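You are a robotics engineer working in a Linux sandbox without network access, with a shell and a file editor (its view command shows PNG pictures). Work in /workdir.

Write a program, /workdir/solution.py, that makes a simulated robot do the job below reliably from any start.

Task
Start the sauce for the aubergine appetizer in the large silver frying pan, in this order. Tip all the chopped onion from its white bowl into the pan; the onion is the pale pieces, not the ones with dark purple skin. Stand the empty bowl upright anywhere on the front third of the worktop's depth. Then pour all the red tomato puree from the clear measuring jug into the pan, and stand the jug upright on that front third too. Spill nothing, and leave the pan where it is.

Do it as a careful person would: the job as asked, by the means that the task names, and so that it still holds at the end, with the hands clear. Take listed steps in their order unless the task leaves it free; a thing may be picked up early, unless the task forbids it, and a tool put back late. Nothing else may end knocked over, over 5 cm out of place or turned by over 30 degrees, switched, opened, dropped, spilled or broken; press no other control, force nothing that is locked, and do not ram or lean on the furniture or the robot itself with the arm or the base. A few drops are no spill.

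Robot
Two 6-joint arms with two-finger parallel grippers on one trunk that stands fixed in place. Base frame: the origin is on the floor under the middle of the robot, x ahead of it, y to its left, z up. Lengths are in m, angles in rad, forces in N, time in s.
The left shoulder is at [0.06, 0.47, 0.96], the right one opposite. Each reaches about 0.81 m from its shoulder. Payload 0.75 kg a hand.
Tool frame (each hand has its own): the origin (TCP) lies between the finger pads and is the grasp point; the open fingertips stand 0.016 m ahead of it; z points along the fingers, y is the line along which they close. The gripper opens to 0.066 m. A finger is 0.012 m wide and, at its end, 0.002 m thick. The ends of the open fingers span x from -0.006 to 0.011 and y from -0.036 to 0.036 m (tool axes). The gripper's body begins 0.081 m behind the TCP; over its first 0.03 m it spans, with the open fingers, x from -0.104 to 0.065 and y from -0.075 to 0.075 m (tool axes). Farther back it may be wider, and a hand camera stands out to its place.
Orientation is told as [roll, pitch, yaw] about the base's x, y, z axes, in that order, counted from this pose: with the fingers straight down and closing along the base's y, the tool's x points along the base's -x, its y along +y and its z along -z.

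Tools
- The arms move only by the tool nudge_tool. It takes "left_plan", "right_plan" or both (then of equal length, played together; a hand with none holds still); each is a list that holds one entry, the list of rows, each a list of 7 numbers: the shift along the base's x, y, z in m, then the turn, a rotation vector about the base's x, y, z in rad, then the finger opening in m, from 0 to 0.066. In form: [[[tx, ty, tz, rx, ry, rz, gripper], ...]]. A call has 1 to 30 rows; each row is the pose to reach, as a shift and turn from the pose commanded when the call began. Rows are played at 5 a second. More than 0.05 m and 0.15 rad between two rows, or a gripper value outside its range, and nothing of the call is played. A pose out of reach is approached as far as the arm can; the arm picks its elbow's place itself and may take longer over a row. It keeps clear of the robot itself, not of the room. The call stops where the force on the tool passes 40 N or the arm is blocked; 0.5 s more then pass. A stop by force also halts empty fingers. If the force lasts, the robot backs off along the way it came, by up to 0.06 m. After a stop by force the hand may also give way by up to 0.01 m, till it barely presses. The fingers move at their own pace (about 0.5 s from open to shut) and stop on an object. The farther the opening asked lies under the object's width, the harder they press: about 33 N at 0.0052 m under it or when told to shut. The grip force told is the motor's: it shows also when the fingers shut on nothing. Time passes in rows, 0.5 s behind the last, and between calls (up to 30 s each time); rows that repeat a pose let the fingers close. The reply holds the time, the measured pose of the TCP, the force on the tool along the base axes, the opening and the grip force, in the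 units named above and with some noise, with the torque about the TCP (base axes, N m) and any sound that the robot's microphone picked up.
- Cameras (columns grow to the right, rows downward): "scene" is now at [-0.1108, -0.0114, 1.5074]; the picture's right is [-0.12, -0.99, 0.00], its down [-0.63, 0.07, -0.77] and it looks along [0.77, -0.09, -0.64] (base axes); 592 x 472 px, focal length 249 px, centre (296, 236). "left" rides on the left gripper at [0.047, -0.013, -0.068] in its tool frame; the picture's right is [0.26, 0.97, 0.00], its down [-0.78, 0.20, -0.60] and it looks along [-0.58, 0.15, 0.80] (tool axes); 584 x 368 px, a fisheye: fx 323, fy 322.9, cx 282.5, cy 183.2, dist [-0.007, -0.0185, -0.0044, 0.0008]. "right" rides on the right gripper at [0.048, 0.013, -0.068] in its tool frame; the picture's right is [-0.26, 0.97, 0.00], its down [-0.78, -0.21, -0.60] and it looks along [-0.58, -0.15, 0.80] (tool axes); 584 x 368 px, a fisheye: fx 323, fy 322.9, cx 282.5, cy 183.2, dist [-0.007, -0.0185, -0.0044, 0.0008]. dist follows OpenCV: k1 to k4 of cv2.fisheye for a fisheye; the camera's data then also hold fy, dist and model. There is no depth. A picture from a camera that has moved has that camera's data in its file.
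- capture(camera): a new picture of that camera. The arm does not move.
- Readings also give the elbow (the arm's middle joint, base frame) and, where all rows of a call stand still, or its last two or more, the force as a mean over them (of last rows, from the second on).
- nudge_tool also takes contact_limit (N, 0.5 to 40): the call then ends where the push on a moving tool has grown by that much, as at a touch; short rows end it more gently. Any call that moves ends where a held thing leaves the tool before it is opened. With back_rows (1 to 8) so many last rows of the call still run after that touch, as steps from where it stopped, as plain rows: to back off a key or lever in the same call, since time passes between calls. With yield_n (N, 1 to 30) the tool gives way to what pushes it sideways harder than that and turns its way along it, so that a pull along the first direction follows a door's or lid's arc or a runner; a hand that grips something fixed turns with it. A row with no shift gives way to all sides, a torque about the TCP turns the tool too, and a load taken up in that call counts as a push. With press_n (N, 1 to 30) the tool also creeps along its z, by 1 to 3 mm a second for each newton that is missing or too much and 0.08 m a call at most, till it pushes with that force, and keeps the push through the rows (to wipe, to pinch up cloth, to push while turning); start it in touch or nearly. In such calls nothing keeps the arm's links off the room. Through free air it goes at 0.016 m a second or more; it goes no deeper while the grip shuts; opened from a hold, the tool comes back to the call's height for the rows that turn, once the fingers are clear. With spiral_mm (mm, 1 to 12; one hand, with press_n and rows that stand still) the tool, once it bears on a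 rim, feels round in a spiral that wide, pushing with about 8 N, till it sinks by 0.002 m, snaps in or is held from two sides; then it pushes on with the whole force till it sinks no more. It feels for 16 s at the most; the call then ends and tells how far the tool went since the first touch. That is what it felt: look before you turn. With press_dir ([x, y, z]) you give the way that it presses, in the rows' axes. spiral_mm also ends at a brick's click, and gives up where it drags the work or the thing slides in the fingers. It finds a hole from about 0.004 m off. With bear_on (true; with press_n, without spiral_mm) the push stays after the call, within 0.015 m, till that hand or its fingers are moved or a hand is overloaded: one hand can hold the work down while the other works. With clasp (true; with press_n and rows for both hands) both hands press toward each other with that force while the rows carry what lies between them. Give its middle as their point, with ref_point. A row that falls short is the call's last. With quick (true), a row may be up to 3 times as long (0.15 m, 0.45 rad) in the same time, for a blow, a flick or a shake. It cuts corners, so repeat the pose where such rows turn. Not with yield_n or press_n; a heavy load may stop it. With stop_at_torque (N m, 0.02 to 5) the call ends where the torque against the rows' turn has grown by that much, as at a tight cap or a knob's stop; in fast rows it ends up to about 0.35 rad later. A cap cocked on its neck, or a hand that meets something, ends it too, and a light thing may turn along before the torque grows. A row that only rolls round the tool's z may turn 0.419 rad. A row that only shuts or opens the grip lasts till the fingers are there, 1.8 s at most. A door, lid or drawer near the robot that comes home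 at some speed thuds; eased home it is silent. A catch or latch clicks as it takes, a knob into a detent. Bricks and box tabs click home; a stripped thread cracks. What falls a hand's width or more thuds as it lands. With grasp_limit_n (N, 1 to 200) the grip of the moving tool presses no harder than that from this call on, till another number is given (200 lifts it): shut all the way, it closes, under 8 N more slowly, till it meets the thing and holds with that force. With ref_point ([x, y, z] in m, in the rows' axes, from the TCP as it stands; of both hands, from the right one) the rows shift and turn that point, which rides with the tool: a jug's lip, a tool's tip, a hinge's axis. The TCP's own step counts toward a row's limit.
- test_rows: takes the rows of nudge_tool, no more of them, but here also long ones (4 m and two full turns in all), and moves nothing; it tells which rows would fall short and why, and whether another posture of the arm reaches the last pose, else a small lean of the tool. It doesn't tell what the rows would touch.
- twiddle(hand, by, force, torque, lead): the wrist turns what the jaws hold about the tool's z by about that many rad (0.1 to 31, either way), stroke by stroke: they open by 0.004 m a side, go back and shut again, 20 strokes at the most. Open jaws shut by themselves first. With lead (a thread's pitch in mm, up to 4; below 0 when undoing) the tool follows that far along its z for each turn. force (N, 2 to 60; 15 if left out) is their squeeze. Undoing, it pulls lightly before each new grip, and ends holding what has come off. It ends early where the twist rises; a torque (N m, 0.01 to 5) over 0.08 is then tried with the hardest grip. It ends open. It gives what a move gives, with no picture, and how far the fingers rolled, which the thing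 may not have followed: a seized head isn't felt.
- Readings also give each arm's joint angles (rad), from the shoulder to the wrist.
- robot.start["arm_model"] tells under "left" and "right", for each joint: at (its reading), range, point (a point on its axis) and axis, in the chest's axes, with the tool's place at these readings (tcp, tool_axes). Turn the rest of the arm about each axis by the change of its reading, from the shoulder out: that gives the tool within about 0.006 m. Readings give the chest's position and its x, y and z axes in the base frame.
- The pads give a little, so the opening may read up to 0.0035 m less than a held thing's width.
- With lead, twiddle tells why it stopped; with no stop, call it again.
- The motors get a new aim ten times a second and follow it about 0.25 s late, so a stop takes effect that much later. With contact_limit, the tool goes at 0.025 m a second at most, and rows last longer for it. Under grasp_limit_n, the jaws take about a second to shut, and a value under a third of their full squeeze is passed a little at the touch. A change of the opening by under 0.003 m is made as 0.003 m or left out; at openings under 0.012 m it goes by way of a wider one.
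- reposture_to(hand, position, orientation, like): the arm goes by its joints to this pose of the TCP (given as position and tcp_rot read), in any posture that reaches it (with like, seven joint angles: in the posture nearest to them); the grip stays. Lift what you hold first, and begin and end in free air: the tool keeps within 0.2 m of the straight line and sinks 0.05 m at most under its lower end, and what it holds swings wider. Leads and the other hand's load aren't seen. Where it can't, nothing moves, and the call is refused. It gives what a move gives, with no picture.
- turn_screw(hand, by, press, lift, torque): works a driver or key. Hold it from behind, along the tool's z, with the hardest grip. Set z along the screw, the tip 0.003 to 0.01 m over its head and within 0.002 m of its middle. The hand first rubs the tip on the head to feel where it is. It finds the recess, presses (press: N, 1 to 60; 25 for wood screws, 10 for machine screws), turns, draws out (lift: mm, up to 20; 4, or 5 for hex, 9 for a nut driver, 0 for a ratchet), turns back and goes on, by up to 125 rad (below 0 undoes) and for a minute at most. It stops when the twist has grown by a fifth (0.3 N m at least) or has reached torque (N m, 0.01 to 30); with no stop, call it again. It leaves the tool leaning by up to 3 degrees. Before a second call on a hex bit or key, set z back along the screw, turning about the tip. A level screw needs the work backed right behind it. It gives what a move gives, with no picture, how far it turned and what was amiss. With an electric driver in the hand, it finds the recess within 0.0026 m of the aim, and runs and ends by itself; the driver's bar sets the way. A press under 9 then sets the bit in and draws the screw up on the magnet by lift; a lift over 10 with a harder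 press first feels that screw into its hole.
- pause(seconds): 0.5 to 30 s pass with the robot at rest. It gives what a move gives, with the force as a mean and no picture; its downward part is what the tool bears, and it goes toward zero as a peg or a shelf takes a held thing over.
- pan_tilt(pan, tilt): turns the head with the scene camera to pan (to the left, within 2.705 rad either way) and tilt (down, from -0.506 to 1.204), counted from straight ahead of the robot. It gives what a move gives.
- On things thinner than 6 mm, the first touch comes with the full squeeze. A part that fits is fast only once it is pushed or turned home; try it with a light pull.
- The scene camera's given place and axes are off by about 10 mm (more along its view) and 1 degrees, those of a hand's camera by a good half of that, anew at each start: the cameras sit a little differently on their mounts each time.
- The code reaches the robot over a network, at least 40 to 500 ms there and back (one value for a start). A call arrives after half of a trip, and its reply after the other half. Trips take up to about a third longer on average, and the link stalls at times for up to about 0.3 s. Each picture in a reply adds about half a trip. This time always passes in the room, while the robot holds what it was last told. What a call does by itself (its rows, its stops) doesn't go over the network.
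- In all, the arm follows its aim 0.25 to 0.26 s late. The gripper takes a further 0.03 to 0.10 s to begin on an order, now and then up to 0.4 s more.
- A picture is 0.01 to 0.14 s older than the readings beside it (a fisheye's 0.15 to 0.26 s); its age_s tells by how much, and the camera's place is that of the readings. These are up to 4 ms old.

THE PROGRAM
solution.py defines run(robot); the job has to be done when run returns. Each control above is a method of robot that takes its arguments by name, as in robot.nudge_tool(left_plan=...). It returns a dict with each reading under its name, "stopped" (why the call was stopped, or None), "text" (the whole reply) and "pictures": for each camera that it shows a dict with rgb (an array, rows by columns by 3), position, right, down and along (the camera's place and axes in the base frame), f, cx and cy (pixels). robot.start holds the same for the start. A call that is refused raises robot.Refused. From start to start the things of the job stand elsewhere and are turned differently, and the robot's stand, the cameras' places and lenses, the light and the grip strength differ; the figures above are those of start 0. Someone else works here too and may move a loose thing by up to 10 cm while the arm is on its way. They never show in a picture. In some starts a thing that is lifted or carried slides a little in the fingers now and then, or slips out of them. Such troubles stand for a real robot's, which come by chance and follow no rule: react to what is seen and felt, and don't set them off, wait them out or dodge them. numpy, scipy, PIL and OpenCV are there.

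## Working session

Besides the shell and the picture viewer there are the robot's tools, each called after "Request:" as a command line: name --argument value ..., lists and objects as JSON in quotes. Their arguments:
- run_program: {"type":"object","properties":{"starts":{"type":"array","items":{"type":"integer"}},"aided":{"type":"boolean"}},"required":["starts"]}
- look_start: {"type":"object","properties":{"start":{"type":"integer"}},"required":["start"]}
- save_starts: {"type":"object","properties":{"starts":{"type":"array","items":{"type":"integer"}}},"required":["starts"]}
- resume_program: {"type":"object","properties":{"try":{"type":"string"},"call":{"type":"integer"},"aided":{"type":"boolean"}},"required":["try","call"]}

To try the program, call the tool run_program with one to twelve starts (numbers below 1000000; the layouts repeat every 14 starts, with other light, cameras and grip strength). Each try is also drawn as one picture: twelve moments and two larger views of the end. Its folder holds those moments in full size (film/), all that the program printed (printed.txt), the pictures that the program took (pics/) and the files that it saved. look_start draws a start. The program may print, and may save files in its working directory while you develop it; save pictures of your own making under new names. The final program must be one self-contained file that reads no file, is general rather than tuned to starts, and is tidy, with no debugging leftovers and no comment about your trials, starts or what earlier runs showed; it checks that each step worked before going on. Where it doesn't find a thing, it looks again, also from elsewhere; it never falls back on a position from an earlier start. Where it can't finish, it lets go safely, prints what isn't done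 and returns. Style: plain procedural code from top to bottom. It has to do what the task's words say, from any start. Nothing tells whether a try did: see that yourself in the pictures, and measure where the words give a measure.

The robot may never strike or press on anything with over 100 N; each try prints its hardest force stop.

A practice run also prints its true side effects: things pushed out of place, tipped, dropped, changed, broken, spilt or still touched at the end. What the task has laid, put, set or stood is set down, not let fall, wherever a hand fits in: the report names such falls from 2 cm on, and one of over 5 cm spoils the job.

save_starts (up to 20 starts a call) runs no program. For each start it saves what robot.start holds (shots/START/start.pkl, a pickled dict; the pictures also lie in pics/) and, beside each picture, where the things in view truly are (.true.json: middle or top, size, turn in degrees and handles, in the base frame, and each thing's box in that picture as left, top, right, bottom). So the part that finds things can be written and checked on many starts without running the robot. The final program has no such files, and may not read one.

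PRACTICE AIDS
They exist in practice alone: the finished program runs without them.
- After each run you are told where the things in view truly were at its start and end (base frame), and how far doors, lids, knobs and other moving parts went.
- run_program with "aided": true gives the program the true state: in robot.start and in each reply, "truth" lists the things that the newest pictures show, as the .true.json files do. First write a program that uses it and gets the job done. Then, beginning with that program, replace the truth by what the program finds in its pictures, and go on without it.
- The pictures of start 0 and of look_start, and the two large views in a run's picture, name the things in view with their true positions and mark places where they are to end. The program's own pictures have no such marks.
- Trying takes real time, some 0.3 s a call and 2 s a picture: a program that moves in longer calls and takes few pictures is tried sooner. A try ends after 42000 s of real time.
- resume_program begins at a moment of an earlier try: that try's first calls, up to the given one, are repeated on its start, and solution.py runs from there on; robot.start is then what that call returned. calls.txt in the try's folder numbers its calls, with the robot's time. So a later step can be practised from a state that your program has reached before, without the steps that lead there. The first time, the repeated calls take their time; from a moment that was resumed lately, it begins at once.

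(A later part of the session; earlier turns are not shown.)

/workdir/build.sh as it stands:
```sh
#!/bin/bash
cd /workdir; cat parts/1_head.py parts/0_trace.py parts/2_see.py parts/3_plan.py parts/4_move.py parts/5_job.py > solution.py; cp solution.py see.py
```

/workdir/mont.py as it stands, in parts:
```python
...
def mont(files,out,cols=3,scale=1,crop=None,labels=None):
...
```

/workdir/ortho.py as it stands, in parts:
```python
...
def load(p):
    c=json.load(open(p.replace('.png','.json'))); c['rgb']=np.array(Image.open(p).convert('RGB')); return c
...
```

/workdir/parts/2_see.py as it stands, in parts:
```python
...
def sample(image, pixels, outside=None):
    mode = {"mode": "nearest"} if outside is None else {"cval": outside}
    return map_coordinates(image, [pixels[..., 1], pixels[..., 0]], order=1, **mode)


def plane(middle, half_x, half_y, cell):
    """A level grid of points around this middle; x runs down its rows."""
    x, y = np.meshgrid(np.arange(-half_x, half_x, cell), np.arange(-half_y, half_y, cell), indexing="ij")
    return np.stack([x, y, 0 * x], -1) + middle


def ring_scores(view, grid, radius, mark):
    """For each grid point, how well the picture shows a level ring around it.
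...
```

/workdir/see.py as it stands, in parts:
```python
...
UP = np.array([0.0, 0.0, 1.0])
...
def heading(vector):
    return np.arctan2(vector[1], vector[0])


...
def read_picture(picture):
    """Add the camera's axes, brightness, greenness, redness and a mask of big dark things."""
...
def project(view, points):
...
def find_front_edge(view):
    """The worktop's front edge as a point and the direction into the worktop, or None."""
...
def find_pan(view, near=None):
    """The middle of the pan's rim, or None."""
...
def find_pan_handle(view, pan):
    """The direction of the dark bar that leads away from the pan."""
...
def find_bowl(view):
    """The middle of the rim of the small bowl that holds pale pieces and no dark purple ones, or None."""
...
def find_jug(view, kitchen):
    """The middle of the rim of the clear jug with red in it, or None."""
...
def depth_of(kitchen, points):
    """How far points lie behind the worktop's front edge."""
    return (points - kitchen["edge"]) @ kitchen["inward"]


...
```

```bash
cd /workdir && cat parts/3_plan.py parts/4_move.py parts/5_job.py
```

```text
# ---------------------------------------------------------------- planning

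def holding(vessel, pose):
    """The tool's pose when it holds the vessel at this pose."""
    return pose[0] + pose[1] @ vessel["grasp"][0], pose[1] @ vessel["grasp"][1]


def raised(pose, rise):
    return pose[0] + rise * UP, pose[1]


def backed_off(tool, distance):
    return tool[0] - distance * tool[1][:, 2], tool[1]


def pan_distances(kitchen, points):
    """Level distances of points from the pan's middle and from the line of its handle."""
    offset = (points - kitchen["pan"]) * [1, 1, 0]
    along = np.clip(offset @ kitchen["handle"], PAN_RADIUS, PAN_HANDLE_END)
    return np.linalg.norm(offset, axis=-1), np.linalg.norm(offset - along[..., None] * kitchen["handle"], axis=-1)


def room_below(kitchen, points):
    """How far points are above the worktop, the food in the pan, its rim or its handle."""
    from_middle, from_handle = pan_distances(kitchen, points)
    heights = np.select([from_handle < 0.035, from_middle < 0.08, from_middle < PAN_RADIUS + 0.025],
                        [PAN_HANDLE_HEIGHT, 0.03, PAN_HEIGHT], 0)
    return points[..., 2] - WORKTOP_HEIGHT - heights


def carried(vessel, pose):
    """The vessel straight above this pose, high enough to pass over the pan and its handle."""
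    return raised(pose, WORKTOP_HEIGHT + vessel["carry"] + vessel["height"] - pose[0][2])


def tipping(vessel, kitchen, direction, roll, tilts):
    """Tool poses that tip the vessel about its lip, which stays as low over the pan as is safe.

    The vessel tips toward `direction`; its x axis is turned away from that by `roll`.
    """
    frames = yaw(direction) @ pitch(tilts) @ yaw(-roll)
    lip = vessel["lip"] * level(roll)
    homeward = level(heading(SHOULDER[vessel["hand"]] - kitchen["pan"]))
    spot = kitchen["pan"] + 0.02 * homeward - 0.025 * level(direction)
    point, frame = vessel["grasp"]
    solid = np.vstack([vessel["body"], HAND_HULL @ frame.T + point])
    room = room_below(kitchen, spot + (solid - lip) @ frames.transpose(0, 2, 1)).min(1)
    rises = np.maximum(CLEARANCE - room, LIP_HEIGHT)
    rises = np.max(rises - 0.16 * np.abs(tilts - tilts[:, None]), axis=1)
    return [holding(vessel, (spot + rise * UP - frame @ lip, frame)) for rise, frame in zip(rises, frames)]


def plan_pour(vessel, kitchen, pose):
    """The easiest way to tip the vessel that is lifted from this pose: ease, direction and roll."""
    tilts = np.radians(np.linspace(0, vessel["tilts"][-1], 12))
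    lifted = holding(vessel, carried(vessel, pose))
    best = (-np.inf, 0, 0)
    for roll in np.radians(vessel["rolls"]):
        for direction in heading(pose[1][:, 0]) + roll + np.radians(np.arange(-120, 121, 6)):
            way = tipping(vessel, kitchen, direction, roll, tilts)
            way = between([holding(vessel, pose), lifted, way[0]], 0.06, 0.25) + way
            best = max(best, (ease_of_reach(vessel["hand"], way), direction, roll))
        if best[0] > EASY:
            break
    return best


def best_side(vessel, kitchen, middle, spout=None):
    """The vessel's pose with x pointing from the best place to pinch its wall to the opposite side.

    The place suits the arm, needs little turning, keeps off a jug's handle and lets it pour by its spout.
    """
    def merit(pose):
        tool, side = holding(vessel, pose), heading(pose[1][:, 0])
        if room_below(kitchen, HAND_HULL @ tool[1].T + tool[0]).min() < 0.005:
            return -np.inf
        if spout is not None and np.radians(-75) < wrapped(spout - side) < np.radians(39):
            return -np.inf
        approach = ease_of_reach(vessel["hand"], [backed_off(tool, 0.06), tool])
        ease, direction, roll = plan_pour(vessel, kitchen, pose)
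        askew = abs(direction - roll - side) if spout is None else 3 * abs(wrapped(spout - side - roll))
        return 2 * min(approach, ease, EASY) - 0.2 * askew

    return max([(middle, yaw((spout or 0) + angle)) for angle in np.radians(np.arange(0, 360, 10))], key=merit)


def viewpoint(vessel, pose, attempt):
    """A tool pose from which the hand camera sees the whole rim; later attempts look from farther off."""
    azimuth = heading(holding(vessel, pose)[1][:, 2])
    frames = [pointing(azimuth + angle, dip) for angle in np.radians([0, -15, 15, -30, 30, -45, 45, -60, 60, -90, 90])
              for dip in np.radians([80, 70])]
    poses = [(pose[0] - frame @ vessel["in sight"] * (1 + 0.25 * attempt), frame) for frame in frames]
    return max(poses, key=lambda tool: min(ease_of_reach(vessel["hand"], [tool]), EASY))


def depth_of(kitchen, points):
    """How far points lie behind the worktop's front edge."""
    return (points - kitchen["edge"]) @ kitchen["inward"]


def free_spot(vessel, kitchen, pose):
    """The pose close to this one that best keeps within the front third and clear of the pan."""
    spots = plane(pose[0], 0.3, 0.3, 0.005).reshape(-1, 3)
    from_middle, from_handle = pan_distances(kitchen, spots)
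    outside = np.abs(depth_of(kitchen, spots) - FRONT_THIRD / 2) + vessel["radius"] + 0.02 - FRONT_THIRD / 2
    crowded = np.maximum(PAN_RADIUS + 0.05 - from_middle, 0.037 - from_handle) + vessel["radius"]
    costs = np.linalg.norm(spots - pose[0], axis=1) + 4 * np.maximum(outside, 0) + 3 * np.maximum(crowded, 0)
    for spot in spots[np.argsort(costs)[:2000]]:
        if ease_of_reach(vessel["hand"], [holding(vessel, (spot, pose[1]))]) > 0:
            return spot, pose[1]
    return pose


# ---------------------------------------------------------------- moving

def tool_pose(rig, hand):
    reading = rig["reading"]
    frame = Rotation.from_euler("xyz", reading[hand + "_tcp_rot"]).as_matrix() @ FINGERS_DOWN
    return np.array(reading[hand + "_position"]), frame


def follow(rig, hand, way):
    """Take the hand along poses, one a row, from the first; False if the robot stopped it.

    The soft joints trail their command. What the hand is off at a call's start is made up during the call.
    """
    ends = np.linspace(0, len(way) - 1, (len(way) + 28) // 30 + 1).round().astype(int)
    for first, last in zip(ends[:-1], ends[1:]):
        (start, start_frame), (place, frame) = way[first], tool_pose(rig, hand)
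        rows = []
        for count, (point, rotation) in enumerate(way[first + 1:last + 1], 1):
            share = count / (last - first)
            shift = point - start + share * (start - place)
            twist = swing(start_frame, turn(share * swing(frame, start_frame)) @ rotation)
            rows.append([*shift.tolist(), *twist.tolist(), rig["grip"][hand]])
        rig["reading"] = rig["robot"].nudge_tool(**{hand + "_plan": [rows]})
        trace_move(rig, hand, way[last])
        if rig["reading"]["stopped"]:
            return False
    return True


def go(rig, hand, *goals, speed=0.12, turn_speed=0.5):
    return follow(rig, hand, between([tool_pose(rig, hand), *goals], speed / 5, turn_speed / 5))


def settle(rig, hand, goal):
    """Work off what friction has left between the hand and its goal; False if it stays well off."""
    for _ in range(4):
        place, frame = tool_pose(rig, hand)
        if np.linalg.norm(goal[0] - place) < 0.003 and np.linalg.norm(swing(frame, goal[1])) < 0.03:
            break
        if not go(rig, hand, goal, speed=0.05):
            return False
    return np.linalg.norm(goal[0] - tool_pose(rig, hand)[0]) < 0.012


def travel(rig, hand, goal):
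    """Bring an empty hand to a pose: up first, then across, then down."""
    start = tool_pose(rig, hand)
    height = max(TRAVEL_HEIGHT, min(start[0][2], goal[0][2]))
    over = [raised(pose, max(0, height - pose[0][2])) for pose in (start, goal)]
    return go(rig, hand, *over, goal)


def set_grip(rig, hand, opening):
    rig["grip"][hand] = opening
    follow(rig, hand, [tool_pose(rig, hand)] * 5)


def holds(rig, vessel):
    low, high = vessel["held width"]
    return low < rig["reading"][vessel["hand"] + "_grip_width"] < high


def capture(rig, camera):
    """A new picture; a hand camera's place is corrected by what its fingertips have shown."""
    reply = rig["robot"].capture(camera=camera)
    view = read_picture(reply["pictures"][camera])
    trace_picture(rig, camera, reply)
    if camera != "scene":
        tool = tool_pose(rig, camera)
        if camera not in rig["mount"] and rig["grip"][camera] == OPEN:
            offset = mount_offset(view, tool)
            trace("mount", camera, offset)
            if offset is not None:
                rig["mount"][camera] = offset
        view["position"] += tool[1] @ rig["mount"].get(camera, np.zeros(3))
    return view


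def park(rig, hand, dip=30):
    """Bring the open hand out to its side, clear of the worktop and of the head camera's view."""
    side = np.sign(SHOULDER[hand][1])
    rig["grip"][hand] = OPEN
    return travel(rig, hand, (SHOULDER[hand] + [0.3, 0.08 * side, 0.2], pointing(-0.2 * side, np.radians(dip))))


# ---------------------------------------------------------------- the job

def get_ready(rig):
    """Park both hands and learn how their cameras sit."""
    for hand in SHOULDER:
        for dip in (30, 15, 45, 60):
            if not park(rig, hand, dip):
                raise Unfinished("the %s hand can't move aside" % hand)
            capture(rig, hand)
            if hand in rig["mount"]:
                break


def survey(rig, vessel):
    """Find the worktop's edge, the pan and the vessel with the head camera, from several directions if need be."""
    for pan, tilt in HEAD_DIRECTIONS:
        rig["reading"] = rig["robot"].pan_tilt(pan=pan, tilt=tilt)
        view = capture(rig, "scene")
        edge, middle = find_front_edge(view), find_pan(view)
        if edge is None or middle is None:
            continue
        kitchen = {"edge": edge[0], "inward": edge[1], "pan": middle, "handle": find_pan_handle(view, middle)}
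        seen = find_bowl(view) if vessel is BOWL else find_jug(view, kitchen)
        trace("survey", kitchen["edge"], kitchen["inward"], kitchen["pan"], kitchen["handle"], seen)
        if seen is not None:
            return kitchen, seen
    raise Unfinished("the worktop, the pan or the %s can't be seen" % vessel["name"])


def shifted(kitchen, shift):
    """The head camera's findings, moved by how far it has proved to be off."""
    shift = shift * [1, 1, 0]
    return dict(kitchen, edge=kitchen["edge"] + shift, pan=kitchen["pan"] + shift)


def look(rig, vessel, near):
    """The vessel's pose and the picture it was found in by the hand camera, or None.

    The hand is turned a few degrees from its reading, which the level rim reveals.
    """
    view = capture(rig, vessel["hand"])
    pose = find_rim(view, vessel, near)
    if pose is None:
        return None
    place, upright = tool_pose(rig, vessel["hand"])[0], levelling(pose[1])
    middle = place + upright @ (pose[0] - place)
    trace("look", middle, np.degrees(heading((upright @ pose[1])[:, 0])), "covered", covered_share(view, vessel, pose))
    trace_truth(rig, vessel, middle)
    if abs(middle[2] - WORKTOP_HEIGHT - vessel["height"]) > 0.02:
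        return None
    return (middle, upright @ pose[1]), covered_share(view, vessel, pose) > 0.02


def locate(rig, vessel, kitchen, pose):
    """Look at the vessel from above until it stands where it is expected. Gives its pose and if it is filled, or None."""
    hand, misses = vessel["hand"], 0
    rig["grip"][hand] = OPEN
    for _ in range(5):
        goal = viewpoint(vessel, pose, misses)
        travel(rig, hand, goal) if np.linalg.norm(goal[0] - tool_pose(rig, hand)[0]) > 0.15 else go(rig, hand, goal)
        found = look(rig, vessel, pose[0])
        if found is None:
            misses += 1
            if misses > 2:
                return None
            continue
        (middle, frame), filled = found
        moved = np.linalg.norm(middle - pose[0])
        if vessel is BOWL:
            frame = best_side(vessel, kitchen, middle)[1] if moved > 0.05 else pose[1]
        moved += vessel["radius"] * np.linalg.norm(swing(pose[1], frame))
        pose = (middle, frame)
        if moved < 0.015:
            return pose, filled
    return None


def take(rig, vessel, pose, seen):
    """Grasp the vessel, if the head camera still shows it where it was seen."""
    hand, tool = vessel["hand"], holding(vessel, pose)
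    ready = backed_off(tool, 0.05)
    if not go(rig, hand, (backed_off(tool, 0.06)[0] * [1, 1, 0] + UP * (pose[0][2] + 0.05), tool[1])):
        return False
    rig["grip"][hand] = vessel["opening"]
    if not (go(rig, hand, ready, speed=0.08) and settle(rig, hand, ready)):
        return False
    now = spot_vessel(capture(rig, "scene"), vessel, seen)
    trace("still there?", now, seen)
    if now is None or np.linalg.norm(now - seen) > 0.012:
        return False
    if go(rig, hand, tool, speed=0.05) and settle(rig, hand, tool):
        set_grip(rig, hand, 0.0)
        trace_truth(rig, vessel, pose[0], True)
    return holds(rig, vessel)


def let_go(rig, vessel):
    """Open the fingers and draw the hand back the way it came."""
    hand = vessel["hand"]
    set_grip(rig, hand, vessel["opening"])
    clear = backed_off(tool_pose(rig, hand), 0.06)
    go(rig, hand, clear, speed=0.06)
    go(rig, hand, raised(clear, max(0, WORKTOP_HEIGHT + vessel["height"] + 0.06 - clear[0][2])))


def pour(rig, vessel, kitchen, pose):
    """Lift the vessel, empty it over the pan and bring it upright again; False if that was cut short."""
    hand = vessel["hand"]
    ease, direction, roll = plan_pour(vessel, kitchen, pose)
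    trace("plan", ease, np.degrees(direction), np.degrees(roll))
    if ease < 0:
        raise Unfinished("the arm can't tip the %s over the pan" % vessel["name"])
    stages = zip(vessel["tilts"], vessel["tilts"][1:], vessel["tilt rates"])
    tilts = np.radians(np.concatenate([np.arange(start, end, rate / 5) for start, end, rate in stages]))
    way = tipping(vessel, kitchen, direction, roll, tilts)
    if not (go(rig, hand, holding(vessel, carried(vessel, pose)), speed=0.06) and holds(rig, vessel)):
        return False
    trace_truth(rig, vessel, None, True)
    over = raised(way[0], max(0, holding(vessel, carried(vessel, pose))[0][2] - way[0][0][2]))
    if not (go(rig, hand, over, way[0], speed=0.08, turn_speed=0.35) and holds(rig, vessel)):
        return False
    trace_truth(rig, vessel, None, True)
    back = np.searchsorted(tilts, tilts[-1] - np.radians(12))
    shake = [way[back], way[-1]] * vessel["shakes"]
    done = follow(rig, hand, way) and follow(rig, hand, between([way[-1], *shake], 0.04, 0.11) + [way[-1]] * 10)
    trace_truth(rig, vessel, None, True)
    reached = np.argmin([np.linalg.norm(swing(frame, tool_pose(rig, hand)[1])) for _, frame in way])
    stops = np.searchsorted(tilts, np.arange(tilts[reached], 0, -0.1))
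    go(rig, hand, *[raised(way[at], 0.03) for at in stops], raised(over, 0.01), speed=0.2, turn_speed=0.6)
    return done and holds(rig, vessel)


def stand(rig, vessel, pose):
    """Carry the vessel to this pose and lower it until the worktop stops it."""
    hand, tool = vessel["hand"], holding(vessel, pose)
    above = holding(vessel, carried(vessel, pose))
    if tool_pose(rig, hand)[0][2] > tool[0][2] + 0.03:
        if not (go(rig, hand, above, speed=0.1) and settle(rig, hand, above)):
            return
        go(rig, hand, raised(tool, 0.025), speed=0.06)
    stalls, owed = 0, 0.0
    for _ in range(16):
        height = tool_pose(rig, hand)[0][2]
        if not (holds(rig, vessel) and go(rig, hand, raised(tool, height - 0.006 - tool[0][2]))):
            return
        sunk = height - tool_pose(rig, hand)[0][2]
        stalls, owed = (stalls + 1 if sunk < 0.002 else 0), owed + 0.006 - sunk
        if stalls >= (2 if height - tool[0][2] < 0.008 else 3):
            break
    trace_truth(rig, vessel, None, True)
    go(rig, hand, raised(tool_pose(rig, hand), np.clip(owed - 0.005, 0, 0.02)))
    trace_truth(rig, vessel, None, True)


def empty_and_stand(rig, vessel):
    """Empty one vessel into the pan and stand it on the front third, until a look from above shows both."""
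    hand, poured = vessel["hand"], False
    for _ in range(6):
        kitchen, seen = survey(rig, vessel)
        if vessel is BOWL:
            guess = best_side(vessel, kitchen, seen)
        else:
            guess = (seen, yaw(heading(seen - SHOULDER[hand]) + np.pi / 3))
        found = locate(rig, vessel, kitchen, guess)
        if found is not None:
            pose = found[0]
            if take(rig, vessel, pose, seen):
                kitchen = shifted(kitchen, pose[0] - seen)
                trace("shift", pose[0] - seen, "pan", kitchen["pan"], "edge", kitchen["edge"])
                poured = pour(rig, vessel, kitchen, pose)
                pose = free_spot(vessel, kitchen, pose)
                trace("spot", pose[0])
                if holds(rig, vessel):
                    stand(rig, vessel, pose)
            let_go(rig, vessel)
            if poured:
                found = locate(rig, vessel, kitchen, pose)
                park(rig, hand)
                return
        park(rig, hand)
    raise Unfinished("the %s could not be emptied and stood down" % vessel["name"])


def run(robot):
    rig = {"robot": robot, "reading": robot.start, "grip": {"left": OPEN, "right": OPEN}, "mount": {}}
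    try:
        get_ready(rig)
        for vessel in (BOWL, JUG):
            empty_and_stand(rig, vessel)
    except (Unfinished, robot.Refused) as reason:
        print("Not done:", reason)
    trace_end(rig)
```

```bash
cd /workdir && cat exp2.py | tail -80; ls runs; cat show.sh; cat mont.py; nproc
```

```text
import sys; sys.path.insert(0,'/workdir')
import see
from see import *
def run(robot):
    rig = {"robot": robot, "reading": robot.start, "grip": {"left": OPEN, "right": OPEN}, "mount": {}}
    get_ready(rig); rig['reading']=robot.pan_tilt(pan=0,tilt=.75); capture(rig,'scene')
    pan=np.array(TRUTH['frying pan']['centre'])+[0,.1025,.015]
    k=dict(pan=pan,handle=np.array([0,-1.,0]),edge=np.array([pan[0]-.093,0,.83]),inward=np.array([1.,0,0]))
    for V,n,off,sp in ((BOWL,'onion bowl',[0,0,.034],None),(JUG,'tomato jug',[0,.011,.059],np.pi/2)):
        h=V['hand']; pose=best_side(V,k,np.array(TRUTH[n]['centre'])+off,sp)
        travel(rig,h,viewpoint(V,pose,0)); capture(rig,h); capture(rig,'scene')
        ready=backed_off(holding(V,pose),.06); go(rig,h,raised(ready,.01),ready); settle(rig,h,ready); capture(rig,h); capture(rig,'scene')
        park(rig,h)
    capture(rig,'scene')
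    trace_end(rig)
002_start2
003_start2
004_start2
005_start2
006_start2
007_start2
008_start2
009_start14
009_start15
009_start17
009_start21
010_start17
011_start28
011_start29
011_start30
011_start31
011_start32
011_start33
011_start34
011_start35
011_start36
011_start37
011_start38
011_start39
#!/bin/bash
sed -e 's/ F \[[^]]*\]//' -e 's/ q \[[^]]*\]//' "$1"/trace.txt | cut -c1-${2:-150}
import sys
from PIL import Image, ImageDraw
def mont(files,out,cols=3,scale=1,crop=None,labels=None):
    ims=[Image.open(f).convert('RGB') if isinstance(f,str) else f for f in files]
    if crop: ims=[i.crop(crop) for i in ims]
    if scale!=1: ims=[i.resize((int(i.width*scale),int(i.height*scale)),Image.LANCZOS) for i in ims]
    w=max(i.width for i in ims);h=max(i.height for i in ims)
    rows=(len(ims)+cols-1)//cols
    M=Image.new('RGB',(w*cols,h*rows))
    for k,i in enumerate(ims):
        M.paste(i,((k%cols)*w,(k//cols)*h))
        if labels: ImageDraw.Draw(M).text(((k%cols)*w+3,(k//cols)*h+3),str(labels[k]),fill=(255,255,0))
    M.save(out)
if __name__=='__main__':
    out=sys.argv[1];cols=int(sys.argv[2]);sc=float(sys.argv[3])
    fs=sys.argv[4:]
    mont(fs,out,cols,sc,labels=['/'.join(f.split('/')[-3:]) for f in fs])
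2
```

```bash
cd /workdir && ./build.sh && ./show.sh runs/011_start34 200; ls runs/011_start34 runs/011_start34/*; cat runs/011_start34/calls.txt
```

```text
t5.0 l [0.357 0.553 1.168] err [-3  3  8] [ 0  0 -1] w 0.066 0 
   . tips [-15.364, -1.385, 20.781] [-0.577, 3.378, 1.279, -3.792] -0.009
   . mount left None
t6.9 l [0.364 0.552 1.155] err [ 4  2 -5] [-1  1  0] w 0.066 0 
   . tips [-15.338, -1.553, 20.658] [-0.575, 3.365, 1.283, -3.789] -0.004
   . mount left None
t9.2 l [0.355 0.548 1.161] err [-5 -2  1] [ 0 -1  0] w 0.066 0 
   . tips [-11.875, 1.942, 10.559] [-0.208, 1.228, 0.42, -1.314] 0.431
   . mount left [-0.012, 0.002, 0.011]
t14.2 r [ 0.358 -0.552  1.168] err [-2 -2  8] [0 0 1] w 0.066 0 
   . tips [1.36, -3.05, -4.519] [-0.518, -1.869, 0.339, 1.761] 0.282
   . mount right [0.001, -0.003, -0.005]
t20.4 l [0.503 0.316 1.05 ] err [0 2 2] [0 1 0] w 0.066 0 
t23.1 l [0.56  0.351 0.957] err [ 0 -1  0] [0 0 0] w 0.066 0 
t27.7 l [0.363 0.554 1.154] err [ 3  4 -6] [0 1 0] w 0.066 0 
t33.2 r [ 0.491 -0.22   1.048] err [ 1 -5 -1] [-1  0  0] w 0.066 0 
t35.6 r [ 0.504 -0.272  1.006] err [ 1  7 -1] [0 0 0] w 0.0658 0 
t36.6 r [ 0.504 -0.274  1.006] err [ 0  4 -1] [0 0 1] w 0.066 0 
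t37.4 r [ 0.503 -0.279  1.006] err [ 0 -1 -1] [0 0 0] w 0.066 0 
t41.9 r [ 0.358 -0.558  1.161] err [-2 -8  1] [1 1 0] w 0.066 0 
runs/011_start34/calls.txt
runs/011_start34/film.png
runs/011_start34/log.pkl
runs/011_start34/printed.txt
runs/011_start34/solution.py
runs/011_start34/trace.txt

runs/011_start34:
calls.txt
film
film.png
log.pkl
pics
printed.txt
solution.py
trace.txt

runs/011_start34/film:
00_0s.png
01_5s.png
02_14s.png
03_16s.png
04_21s.png
05_23s.png
06_23s.png
07_33s.png
08_33s.png
09_38s.png
10_42s.png
11_42s.png

runs/011_start34/pics:
000_left.json
000_left.png
000_right.json
000_right.png
000_scene.json
000_scene.png
002_left.json
002_left.png
005_left.json
005_left.png
007_left.json
007_left.png
010_right.json
010_right.png
012_scene.json
012_scene.png
014_left.json
014_left.png
015_scene.json
015_scene.png
017_left.json
017_left.png
018_scene.json
018_scene.png
022_right.json
022_right.png
023_scene.json
023_scene.png
027_right.json
027_right.png
028_scene.json
028_scene.png
030_scene.json
030_scene.png
1 5.0 s nudge_tool
2 5.0 s capture
3 6.9 s nudge_tool
4 6.9 s capture
5 9.2 s nudge_tool
6 9.2 s capture
7 14.2 s nudge_tool
8 14.2 s capture
9 15.5 s pan_tilt
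10 15.6 s capture
11 20.4 s nudge_tool
12 20.5 s capture
13 20.6 s capture
14 23.1 s nudge_tool
15 23.1 s capture
16 23.3 s capture
17 27.7 s nudge_tool
18 33.2 s nudge_tool
19 33.3 s capture
20 33.4 s capture
21 35.6 s nudge_tool
22 36.6 s nudge_tool
23 37.4 s nudge_tool
24 37.5 s capture
25 37.6 s capture
26 41.9 s nudge_tool
27 41.9 s capture
```

```bash
cd /workdir && ls shots; cat t10.py t11.py t12.py | head -150
```

```text
0
1
10
11
12
13
2
3
4
5
6
7
8
9
from see import *
import pickle,sys
for f in sys.argv[1:]:
  for e in pickle.load(open(f+'/log.pkl','rb'))[:6]:
    if e['camera']!='scene' and e['grip'][e['camera']]==OPEN:
        print(e['camera'],end=''); mount_offset(read_picture(e['picture']),tool_pose(e,e['camera']))
from see import *
import itertools
rad=np.radians
def rimgrasp(al,be,depth=.02):
    return yaw(rad(al))@np.array([-.0465+.05*depth,0,-depth]), yaw(rad(al))@pitch(rad(-3))@pointing(-np.sign(be)*np.pi/2,np.pi/2-rad(abs(be)))
C=[('handle dip%d'%d,(np.array([-.066,0,-.045]),pointing(0,rad(d)))) for d in (5,20,30,45,60)]
C+=[('rim al%d be%d'%(a,b),rimgrasp(a,b)) for a in (45,-45,60,-60,90,-90) for b in (30,45,60)]
if __name__=='__main__':
  for name,g in C:
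    out=[]
    for pan in ((.55,0),(.55,-.05),(.45,-.05)):
        k=dict(pan=np.r_[pan,.92],handle=np.array([0,-1.,0]))
        V=dict(JUG,grasp=g); pose=(np.r_[pan[0]+.065,pan[1]-.271,.979],yaw(np.pi/2))
        e0=ease_of_reach('right',[backed_off(holding(V,pose),.05),holding(V,pose),holding(V,carried(V,pose))])
        res=[]
        for roll in (-30,-15,0,15,30):
            b=max((ease_of_reach('right',tipping(V,k,rad(d),rad(roll),rad(np.linspace(0,112,10)))),d) for d in range(-180,180,10))
            res.append('%.1f@%d'%b)
        out.append('g%.1f '%e0+' '.join(res))
    print(name,' | '.join(out))
from see import *
import see,pickle,sys
from mont import mont
from PIL import Image
see.trace=lambda *a,**k:None
ims=[]
for f in ('runs/009_start21','runs/009_start14','runs/009_start17','runs/008_start2'):
    L=[e for e in pickle.load(open(f+'/log.pkl','rb')) if e['camera']=='scene']; e=L[0]; v=read_picture(e['picture'])
    pt=np.array(e['truth']['frying pan']['centre'])+[0,.1025,.015]
    g=plane(pt,.2,.2,.0015); px=project(v,g)[::-1,::-1].astype(np.float32)
    ims.append(Image.fromarray(cv2.remap(v['rgb'],px[...,0],px[...,1],cv2.INTER_CUBIC)))
    gr=sample(v['green'],px); ims.append(Image.fromarray(np.clip((gr-np.median(gr))*900+128,0,255).astype(np.uint8)))
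    G=worktop_grid(PAN_HEIGHT); print(f,[((p-pt).round(3)[:2].tolist(),round(float(s),2)) for p,s in peaks(ring_scores(v,G,PAN_RADIUS,'edge'),G,4,.1)])
mont(ims,'v/m.png',4,1.2)
```

```bash
cd /workdir && cat > t13.py <<'E'
from see import *
import pickle,glob
for f in sorted(glob.glob('runs/011_*')):
    L=pickle.load(open(f+'/log.pkl','rb'))
    print(f[-7:], [(e['camera'][0], np.round(e['truth']['tomato jug']['centre'][:2],3).tolist(), e['truth']['tomato jug']['yaw']) for e in L[-9:] if 'tomato jug' in e['truth']][3:] if '34' in f else '', {k:(v*1000).round(1).tolist() for k,v in L[-1]['mount'].items()}, len(L))
E
python3 t13.py; python3 mont.py v/m.png 2 1 runs/011_start34/pics/{002_left,022_right,027_right,028_scene}.png
```

```text
start28  {'left': [-2.4, 0.6, -4.9], 'right': [12.3, 5.6, -10.6]} 12
start29  {'left': [1.7, -4.4, -1.9], 'right': [-1.1, -1.1, 0.3]} 12
start30  {'left': [3.2, -0.3, 4.6], 'right': [3.6, -1.3, -7.2]} 12
start31  {'left': [2.2, 0.8, 0.1], 'right': [-4.7, 0.2, -2.7]} 12
start32  {'left': [3.9, 0.5, -5.4], 'right': [3.2, 6.7, -4.1]} 12
start33  {'left': [-6.9, 5.6, 5.5], 'right': [2.3, -2.3, -3.6]} 12
start34 [('s', [0.565, -0.282], -90.0), ('r', [0.565, -0.282], -90.0), ('s', [0.565, -0.282], -90.0), ('r', [0.576, -0.297], -80.0), ('s', [0.576, -0.297], -80.0), ('s', [0.576, -0.297], -79.0)] {'left': [-11.9, 1.9, 10.6], 'right': [1.4, -3.0, -4.5]} 14
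start35  {'left': [-2.4, 1.4, 5.6], 'right': [3.2, 3.2, 2.9]} 12
start36  {'left': [3.0, 3.4, 0.9], 'right': [2.1, -3.7, 3.3]} 12
start37  {'left': [-1.4, 1.5, 0.5], 'right': [-6.7, -2.4, -3.6]} 12
start38  {'left': [-1.4, -2.0, 5.0], 'right': [0.7, -3.1, -8.8]} 12
start39  {'left': [7.3, -2.0, -12.6]} 15
```

View /workdir/v/m.png

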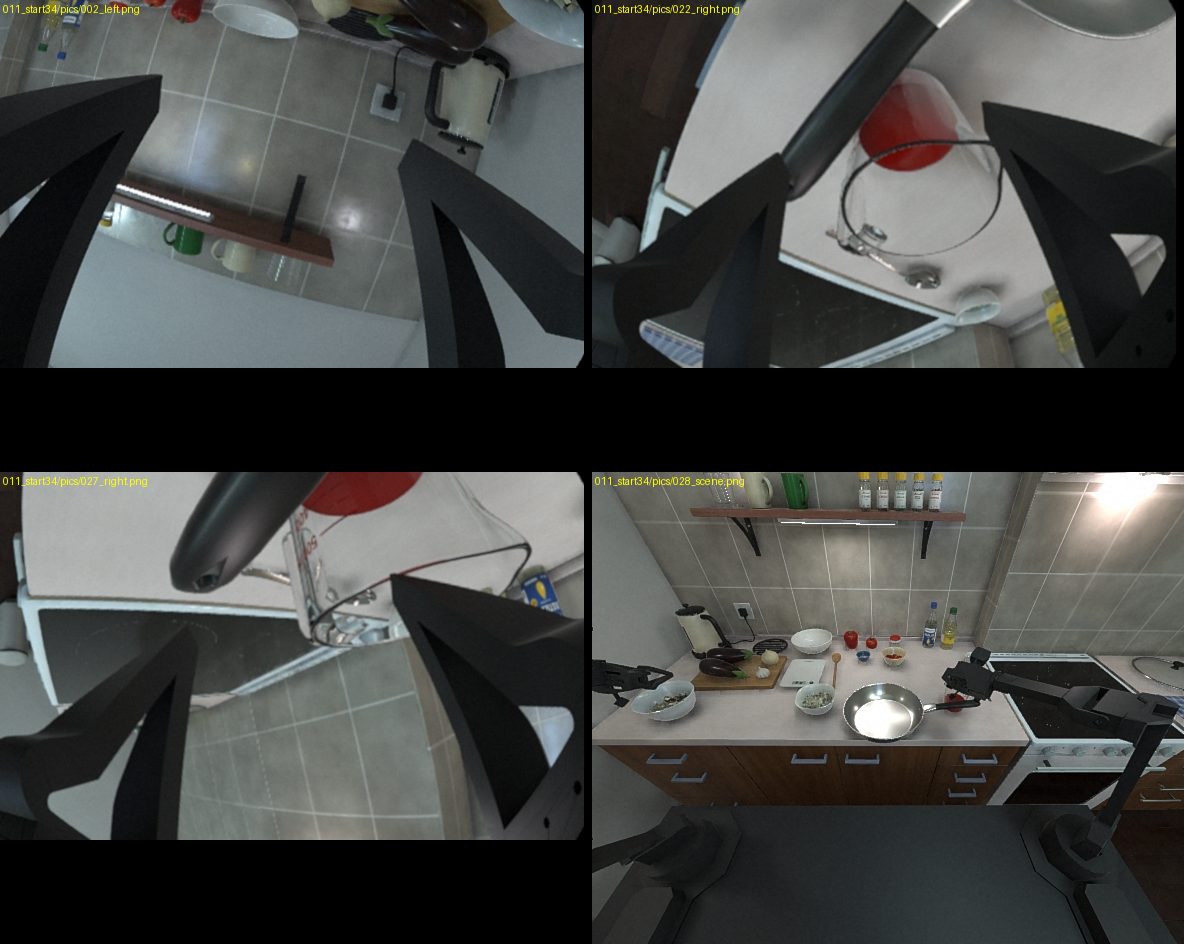

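```bash
cd /workdir && grep -h "^t.* r " runs/011_start34/trace.txt | cut -c1-170; echo; grep -h "^t.* r " runs/011_start3[0-3]/trace.txt | cut -c1-170; cat runs/011_start34/printed.txt | head -30; python3 mont.py v/m.png 4 0.62 $(for d in runs/011_*; do ls $d/pics/*_right.png | tail -1; done)
```

```text
t14.2 r [ 0.358 -0.552  1.168] err [-2 -2  8] [0 0 1] F [2 2 6] q [-0.7 -0.6  2.1  0.9  1.1 -1.2] w 0.066 0 
t33.2 r [ 0.491 -0.22   1.048] err [ 1 -5 -1] [-1  0  0] F [-3 -2  4] q [ 0.6  0.5  0.9 -0.2  1.7  1.2] w 0.066 0 
t35.6 r [ 0.504 -0.272  1.006] err [ 1  7 -1] [0 0 0] F [10 12  9] q [ 0.7  0.3  1.5 -0.8  1.2  1.7] w 0.0658 0 
t36.6 r [ 0.504 -0.274  1.006] err [ 0  4 -1] [0 0 1] F [11 13  8] q [ 0.7  0.3  1.6 -0.8  1.2  1.7] w 0.066 0 
t37.4 r [ 0.503 -0.279  1.006] err [ 0 -1 -1] [0 0 0] F [10 12  7] q [ 0.7  0.3  1.6 -0.8  1.2  1.7] w 0.066 0 
t41.9 r [ 0.358 -0.558  1.161] err [-2 -8  1] [1 1 0] F [-4  9 -9] q [-0.8 -0.6  2.1  0.9  1.1 -1.1] w 0.066 0 

t10.5 r [ 0.358 -0.552  1.166] err [-2 -2  6] [0 0 1] F [1 2 5] q [-0.7 -0.6  2.1  0.9  1.1 -1.2] w 0.0659 0 
t31.4 r [ 0.44  -0.267  1.053] err [ 0 -2  4] [0 0 0] F [ 0 -2  4] q [ 0.6  0.2  1.3 -0.2  1.5  1.2] w 0.0659 0 
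t34.5 r [ 0.454 -0.326  0.997] err [  1   2 -10] [-1  1  0] F [11  9  3] q [ 0.7  0.1  1.9 -0.9  1.1  1.7] w 0.0658 0 
t35.6 r [ 0.454 -0.327  1.002] err [ 0  1 -5] [0 1 0] F [ 8  7 -3] q [ 0.7  0.1  1.9 -0.8  1.1  1.7] w 0.0659 0 
t36.6 r [ 0.453 -0.328  1.008] err [0 0 1] [0 0 0] F [11 11  0] q [ 0.7  0.1  1.9 -0.9  1.1  1.7] w 0.0659 0 
t41.3 r [ 0.359 -0.552  1.168] err [-1 -2  8] [2 0 1] F [-3  8 -8] q [-0.8 -0.6  2.1  0.9  1.1 -1.1] w 0.0659 0 
t9.5 r [ 0.358 -0.551  1.165] err [-2 -1  5] [0 0 1] F [1 2 3] q [-0.7 -0.6  2.1  0.9  1.1 -1.1] w 0.0659 0 
t30.4 r [ 0.489 -0.269  1.048] err [-1 -4 -1] [-1  0  0] F [1 0 5] q [ 0.5  0.4  1.1 -0.2  1.6  1.1] w 0.0659 0 
t33.0 r [ 0.505 -0.326  0.998] err [  2   3 -10] [-1  1  0] F [12  8  2] q [ 0.6  0.2  1.7 -0.8  1.1  1.6] w 0.0659 0 
t34.0 r [ 0.504 -0.327  1.003] err [ 0  2 -4] [0 0 0] F [13 10  1] q [ 0.6  0.2  1.7 -0.8  1.1  1.7] w 0.0659 0 
t34.8 r [ 0.503 -0.328  1.006] err [ 0  1 -1] [0 0 0] F [ 9  5 -4] q [ 0.6  0.2  1.7 -0.8  1.1  1.7] w 0.0659 0 
t39.0 r [ 0.358 -0.551  1.172] err [-2 -1 12] [3 0 0] F [-2  7 -8] q [-0.7 -0.6  2.1  0.9  1.1 -1.1] w 0.0659 0 
t10.6 r [ 0.358 -0.551  1.166] err [-3 -1  6] [0 0 1] F [2 2 6] q [-0.7 -0.6  2.1  0.9  1.1 -1.2] w 0.066 0 
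t34.5 r [ 0.492 -0.219  1.049] err [ 2 -4  0] [-1  0  0] F [-2 -1  3] q [ 0.6  0.5  0.9 -0.2  1.7  1.2] w 0.066 0 
t38.1 r [ 0.505 -0.275  0.996] err [  2   3 -11] [-1  1  0] F [16 13  3] q [ 0.7  0.3  1.6 -0.8  1.2  1.7] w 0.066 0 
t39.4 r [ 0.503 -0.276  1.002] err [ 0  2 -5] [0 0 0] F [14 10 -1] q [ 0.7  0.3  1.6 -0.8  1.2  1.7] w 0.066 0 
t40.5 r [ 0.503 -0.278  1.007] err [0 0 0] [0 0 0] F [16 12  0] q [ 0.7  0.3  1.6 -0.8  1.2  1.7] w 0.066 0 
t46.1 r [ 0.356 -0.551  1.174] err [-4 -1 14] [3 1 0] F [ -4   9 -10] q [-0.8 -0.6  2.1  0.9  1.1 -1.1] w 0.066 0 
t11.4 r [ 0.359 -0.552  1.166] err [-1 -2  6] [0 0 1] F [3 3 5] q [-0.7 -0.6  2.1  0.9  1.1 -1.1] w 0.0659 0 
t42.5 r [ 0.532 -0.21   1.025] err [ 0 -2 -6] [-1  1  0] F [12  9  8] q [ 0.6  0.6  0.8 -0.3  1.6  1.2] w 0.0659 0 
t46.3 r [ 0.552 -0.276  0.994] err [ -1   2 -14] [-1  1  0] F [18 15  1] q [ 0.6  0.4  1.4 -0.8  1.2  1.6] w 0.0659 0 
t47.6 r [ 0.552 -0.278  1.004] err [-1  1 -3] [0 0 0] F [11 10 -3] q [ 0.6  0.4  1.4 -0.8  1.2  1.6] w 0.0659 0 
t48.8 r [ 0.553 -0.279  1.006] err [ 0 -1 -1] [0 0 0] F [ 1  2 -8] q [ 0.6  0.4  1.4 -0.8  1.2  1.6] w 0.0659 0 
t54.9 r [ 0.359 -0.551  1.183] err [-1 -1 23] [3 0 0] F [ -3   9 -10] q [-0.8 -0.6  2.   0.9  1.2 -1.1] w 0.0659 0 
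```

View /workdir/v/m.png

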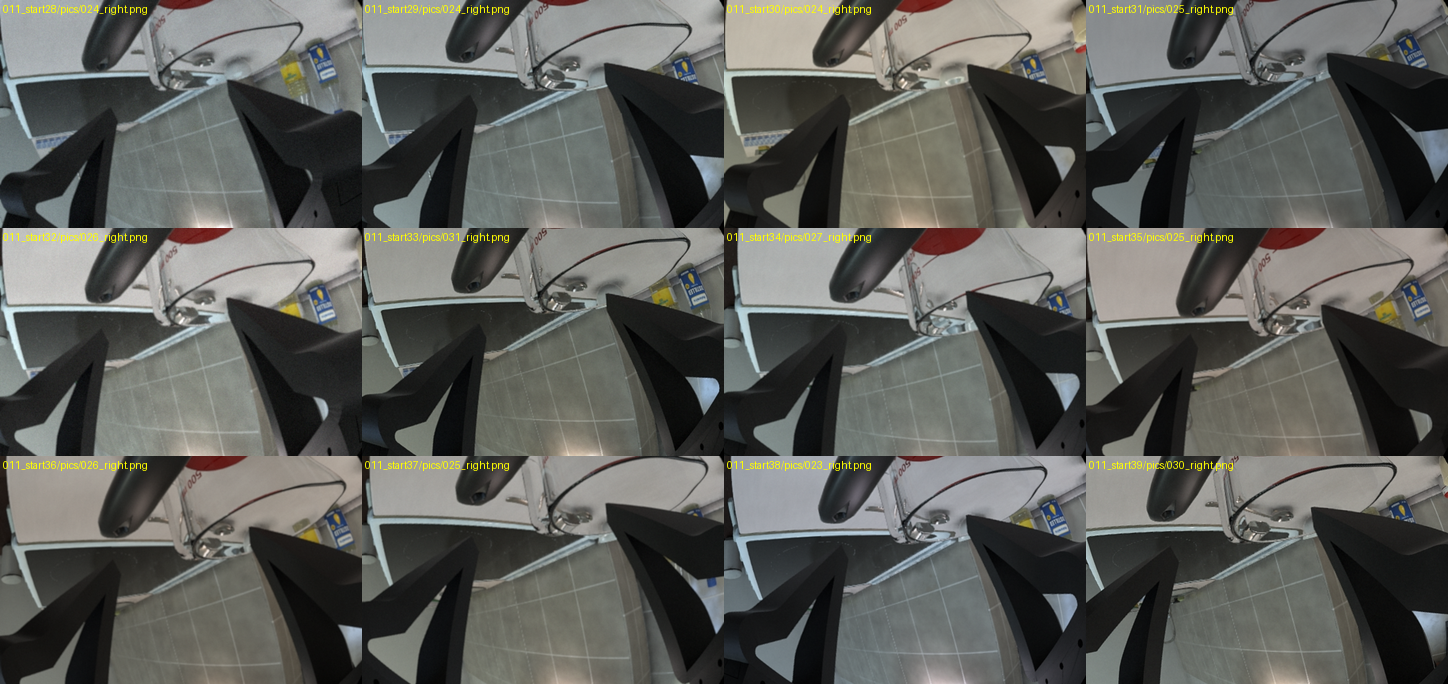

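```bash
cd /workdir && cat > t14.py <<'E'
from see import *
import see,pickle,glob,time,sys
see.trace=lambda *a,**k:None
def scenes():
    for f in sorted(glob.glob('runs/011_*'))+sorted(glob.glob('runs/009_*'))+['runs/008_start2']:
        L=[e for e in pickle.load(open(f+'/log.pkl','rb')) if e['camera']=='scene']
        yield f[-7:],L[0]
def truths(T):
    pan=np.array(T['frying pan']['centre'])+[0,.1025,0]; pan[2]=.92
    b=np.array(T['onion bowl']['centre'])+[0,0,.034]
    j=np.array(T['tomato jug']['centre'])+[0,.011,.059]
    return pan,b,j
mm=lambda a,b:None if a is None else ((a-b)*1000).round().astype(int).tolist()
if __name__=='__main__':
  for n,e in scenes():
    v=read_picture(e['picture']); pan,b,j=truths(e['truth']); t=time.time()
    ed=find_front_edge(v); p=find_pan(v)
    k=dict(edge=ed[0],inward=ed[1],pan=pan if p is None else p,handle=find_pan_handle(v,pan if p is None else p))
    print(n,'edge',int(-1000*depth_of(k,pan-[.093,0,0])),int(np.degrees(heading(ed[1]))),'pan',mm(p,pan),int(np.degrees(heading(k['handle']))),'bowl',mm(find_bowl(v),b),'jug',mm(find_jug(v,k),j),round(time.time()-t,1))
E
python3 t14.py
```

```text
start28 edge -12 0 pan [6, 3, -2] -90 bowl [3, 8, -1] jug [7, 1, 0] 0.3
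start29 edge -11 0 pan [2, 19, 5] -90 bowl [6, 26, -1] jug [8, 15, 0] 0.3
start30 edge -12 0 pan [12, 8, -4] -90 bowl [4, 13, -1] jug [10, 9, 0] 0.3
start31 edge -7 0 pan [-14, 8, 7] -87 bowl [4, 4, -1] jug [3, 11, 0] 0.3
start32 edge 7 0 pan [16, -4, 10] -90 bowl [28, 6, -1] jug [31, -10, 0] 0.3
start33 edge 2 0 pan [16, -24, 5] -90 bowl [24, -16, -1] jug [22, -31, 0] 0.3
start34 edge -1 0 pan [10, 20, 8] -90 bowl None jug [20, 13, 0] 0.3
start35 edge 2 0 pan [19, 5, 3] -90 bowl [23, 11, -1] jug [23, 3, 0] 0.3
start36 edge -8 -1 pan [11, 11, 0] -90 bowl [14, 18, -1] jug [8, 8, 0] 0.3
start37 edge 5 1 pan [8, 0, 20] -87 bowl [24, 12, -1] jug [42, -12, 0] 0.3
start38 edge -16 0 pan [-14, -31, 2] -87 bowl [-8, -35, -1] jug [0, -23, 0] 0.3
start39 edge -8 -1 pan [14, 14, -2] -90 bowl [21, 20, -1] jug [6, 13, 0] 0.3
start14 edge -12 0 pan [-20, 5, 7] -87 bowl [-1, 2, -1] jug [1, 11, 0] 0.3
start15 edge -22 0 pan [-19, -12, -2] -87 bowl [-15, -23, -1] jug [-14, -1, 0] 0.3
start17 edge -26 0 pan [-30, 6, 4] -87 bowl [-19, 3, -1] jug [-17, 12, 0] 0.3
start21 edge 8 0 pan [11, -14, 17] -90 bowl [44, 0, -1] jug None 0.3
_start2 edge -36 0 pan [-35, 20, 3] -87 bowl [-17, 25, -1] jug [-29, 23, 0] 0.3
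```

```bash
cd /workdir && cat > t15.py <<'E'
from see import *
import see
tr=see.trace
from t14 import *
see.trace=tr
for n,e in scenes():
    v=read_picture(e['picture']); pan,b,j=truths(e['truth'])
    k=dict(edge=pan-[.093,0,0],inward=np.array([1.,0,0]),pan=pan,handle=np.array([0,-1.,0]))
    if n in('start34','start21','start37'):
        print(n,b,j); find_bowl(v); find_jug(v,k)
E
python3 t15.py
cat > t16.py <<'E'
from t14 import *
from mont import mont
from PIL import Image
ims=[];lab=[]
for n,e in scenes():
    v=read_picture(e['picture']); pan,b,j=truths(e['truth'])
    a=np.array(e['truth']['aubergine bowl']['centre']) if 'aubergine bowl' in e['truth'] else b
    for p in (b,a,j):
        c=project(v,p-.02*UP).round().astype(int)
        ims.append(Image.fromarray(v['rgb']).crop((c[0]-36,c[1]-30,c[0]+36,c[1]+30))); lab.append(n[-2:])
mont(ims,'v/m.png',9,2.3,labels=lab)
E
python3 t16.py
```

```text
start34 [0.556 0.26  0.929] [ 0.565 -0.271  0.979]
   . bowl? [0.885, 0.167, 0.928] 0.418 0.195 0.261 0.002 -0.003 -0.484
   . bowl? [0.573, 0.29, 0.928] 0.398 -0.284 0.101 -0.09 -0.029 -0.473
   . spot [0.569, 0.29, 0.928] 0.398 55 120
   . jug? [0.585, -0.259, 0.979] 0.667
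   . spot [0.585, -0.258, 0.979] 0.104 107 120
start37 [0.462 0.236 0.929] [ 0.515 -0.321  0.979]
   . bowl? [0.48, 0.248, 0.928] 0.473 -0.185 0.121 -0.069 -0.027 -0.431
   . spot [0.486, 0.248, 0.928] 0.475 80 120
   . jug? [0.558, -0.331, 0.979] 0.809
   . spot [0.557, -0.333, 0.979] 0.169 64 120
start21 [0.618 0.218 0.929] [ 0.615 -0.321  0.979]
   . bowl? [0.96, 0.08, 0.928] 0.401 0.233 0.288 0.001 0.0 -0.494
   . bowl? [0.651, 0.215, 0.928] 0.377 -0.224 0.117 -0.086 -0.034 -0.48
   . spot [0.662, 0.218, 0.928] 0.378 62 120
   . jug? [0.585, -0.349, 0.979] 0.57
   . spot [0.586, -0.35, 0.979] 0.099 50 120
```

View /workdir/v/m.png

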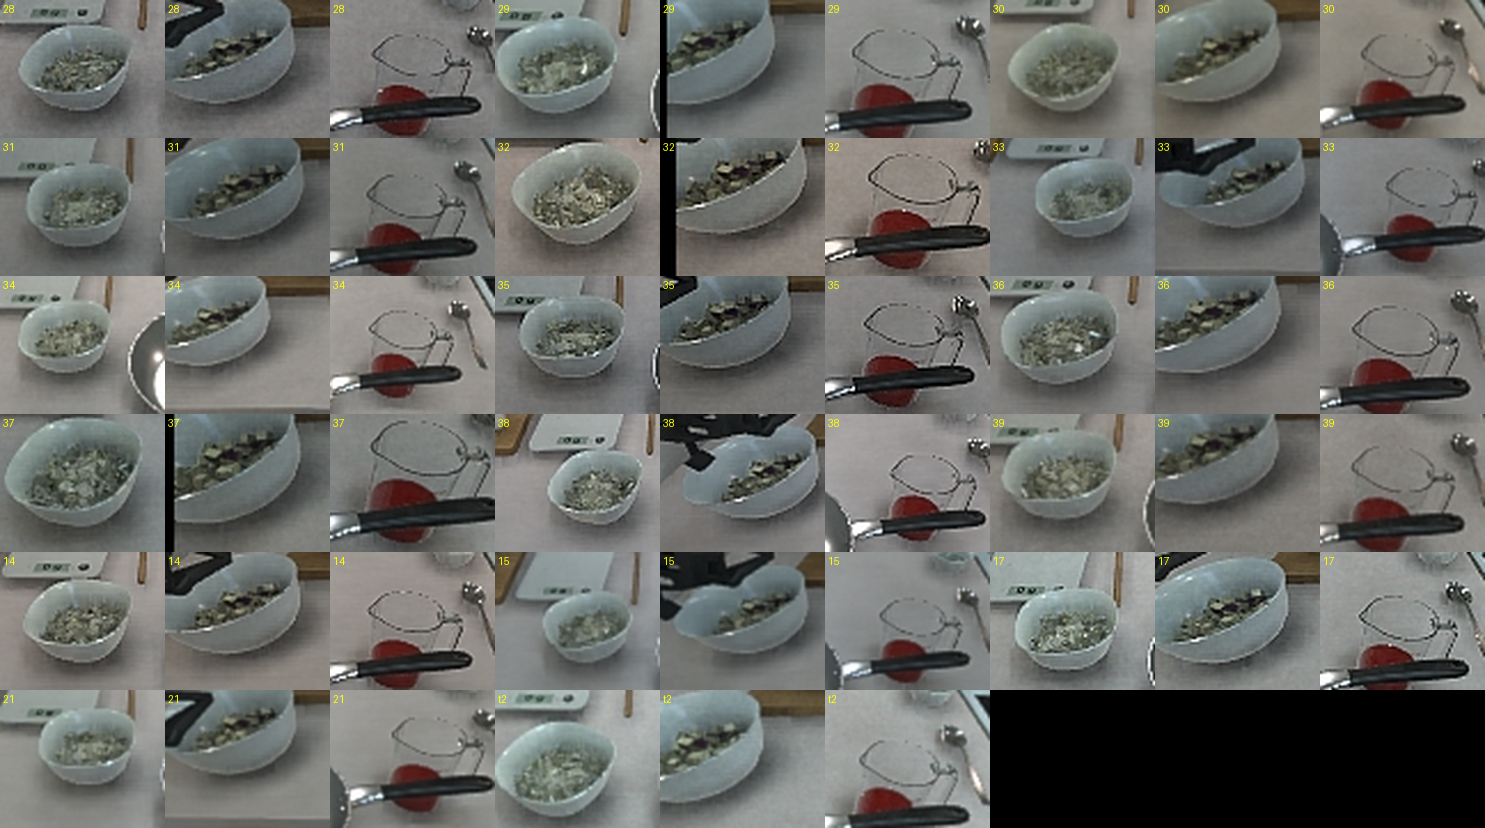

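```bash
cd /workdir && cat > t16.py <<'E'
from t14 import *
from mont import mont
from PIL import Image
ims=[];lab=[]
g8=lambda a,lo,hi:Image.fromarray(np.clip((a[::-1,::-1]-lo)/(hi-lo)*255,0,255).astype(np.uint8))
for n,e in scenes():
    if n[-2:] not in ('21','37','30','39'): continue
    v=read_picture(e['picture']); pan,b,j=truths(e['truth'])
    grid=plane(j,.18,.18,.003)
    px=project(v,grid)[::-1,::-1].astype(np.float32)
    ims.append(Image.fromarray(cv2.remap(v['rgb'],px[...,0],px[...,1],cv2.INTER_CUBIC)))
    px=project(v,grid-.1*UP)[::-1,::-1].astype(np.float32)
    ims.append(Image.fromarray(cv2.remap(v['rgb'],px[...,0],px[...,1],cv2.INTER_CUBIC)))
    red = cv2.GaussianBlur(sample(v["red"], project(v, grid - 0.1 * UP)), (0, 0), 7)
    ims.append(g8(red,0,1))
    light = sample(v["light"], project(v,grid))
    lines = cv2.morphologyEx(light, cv2.MORPH_BLACKHAT, np.ones((5,5)))
    ims.append(g8(lines,0,.2))
    ims.append(g8(ring_scores(v,grid,.048,'line'),0,.2))
mont(ims,'v/m.png',5,2)
E
python3 t16.py
```

```text
(no output)
```

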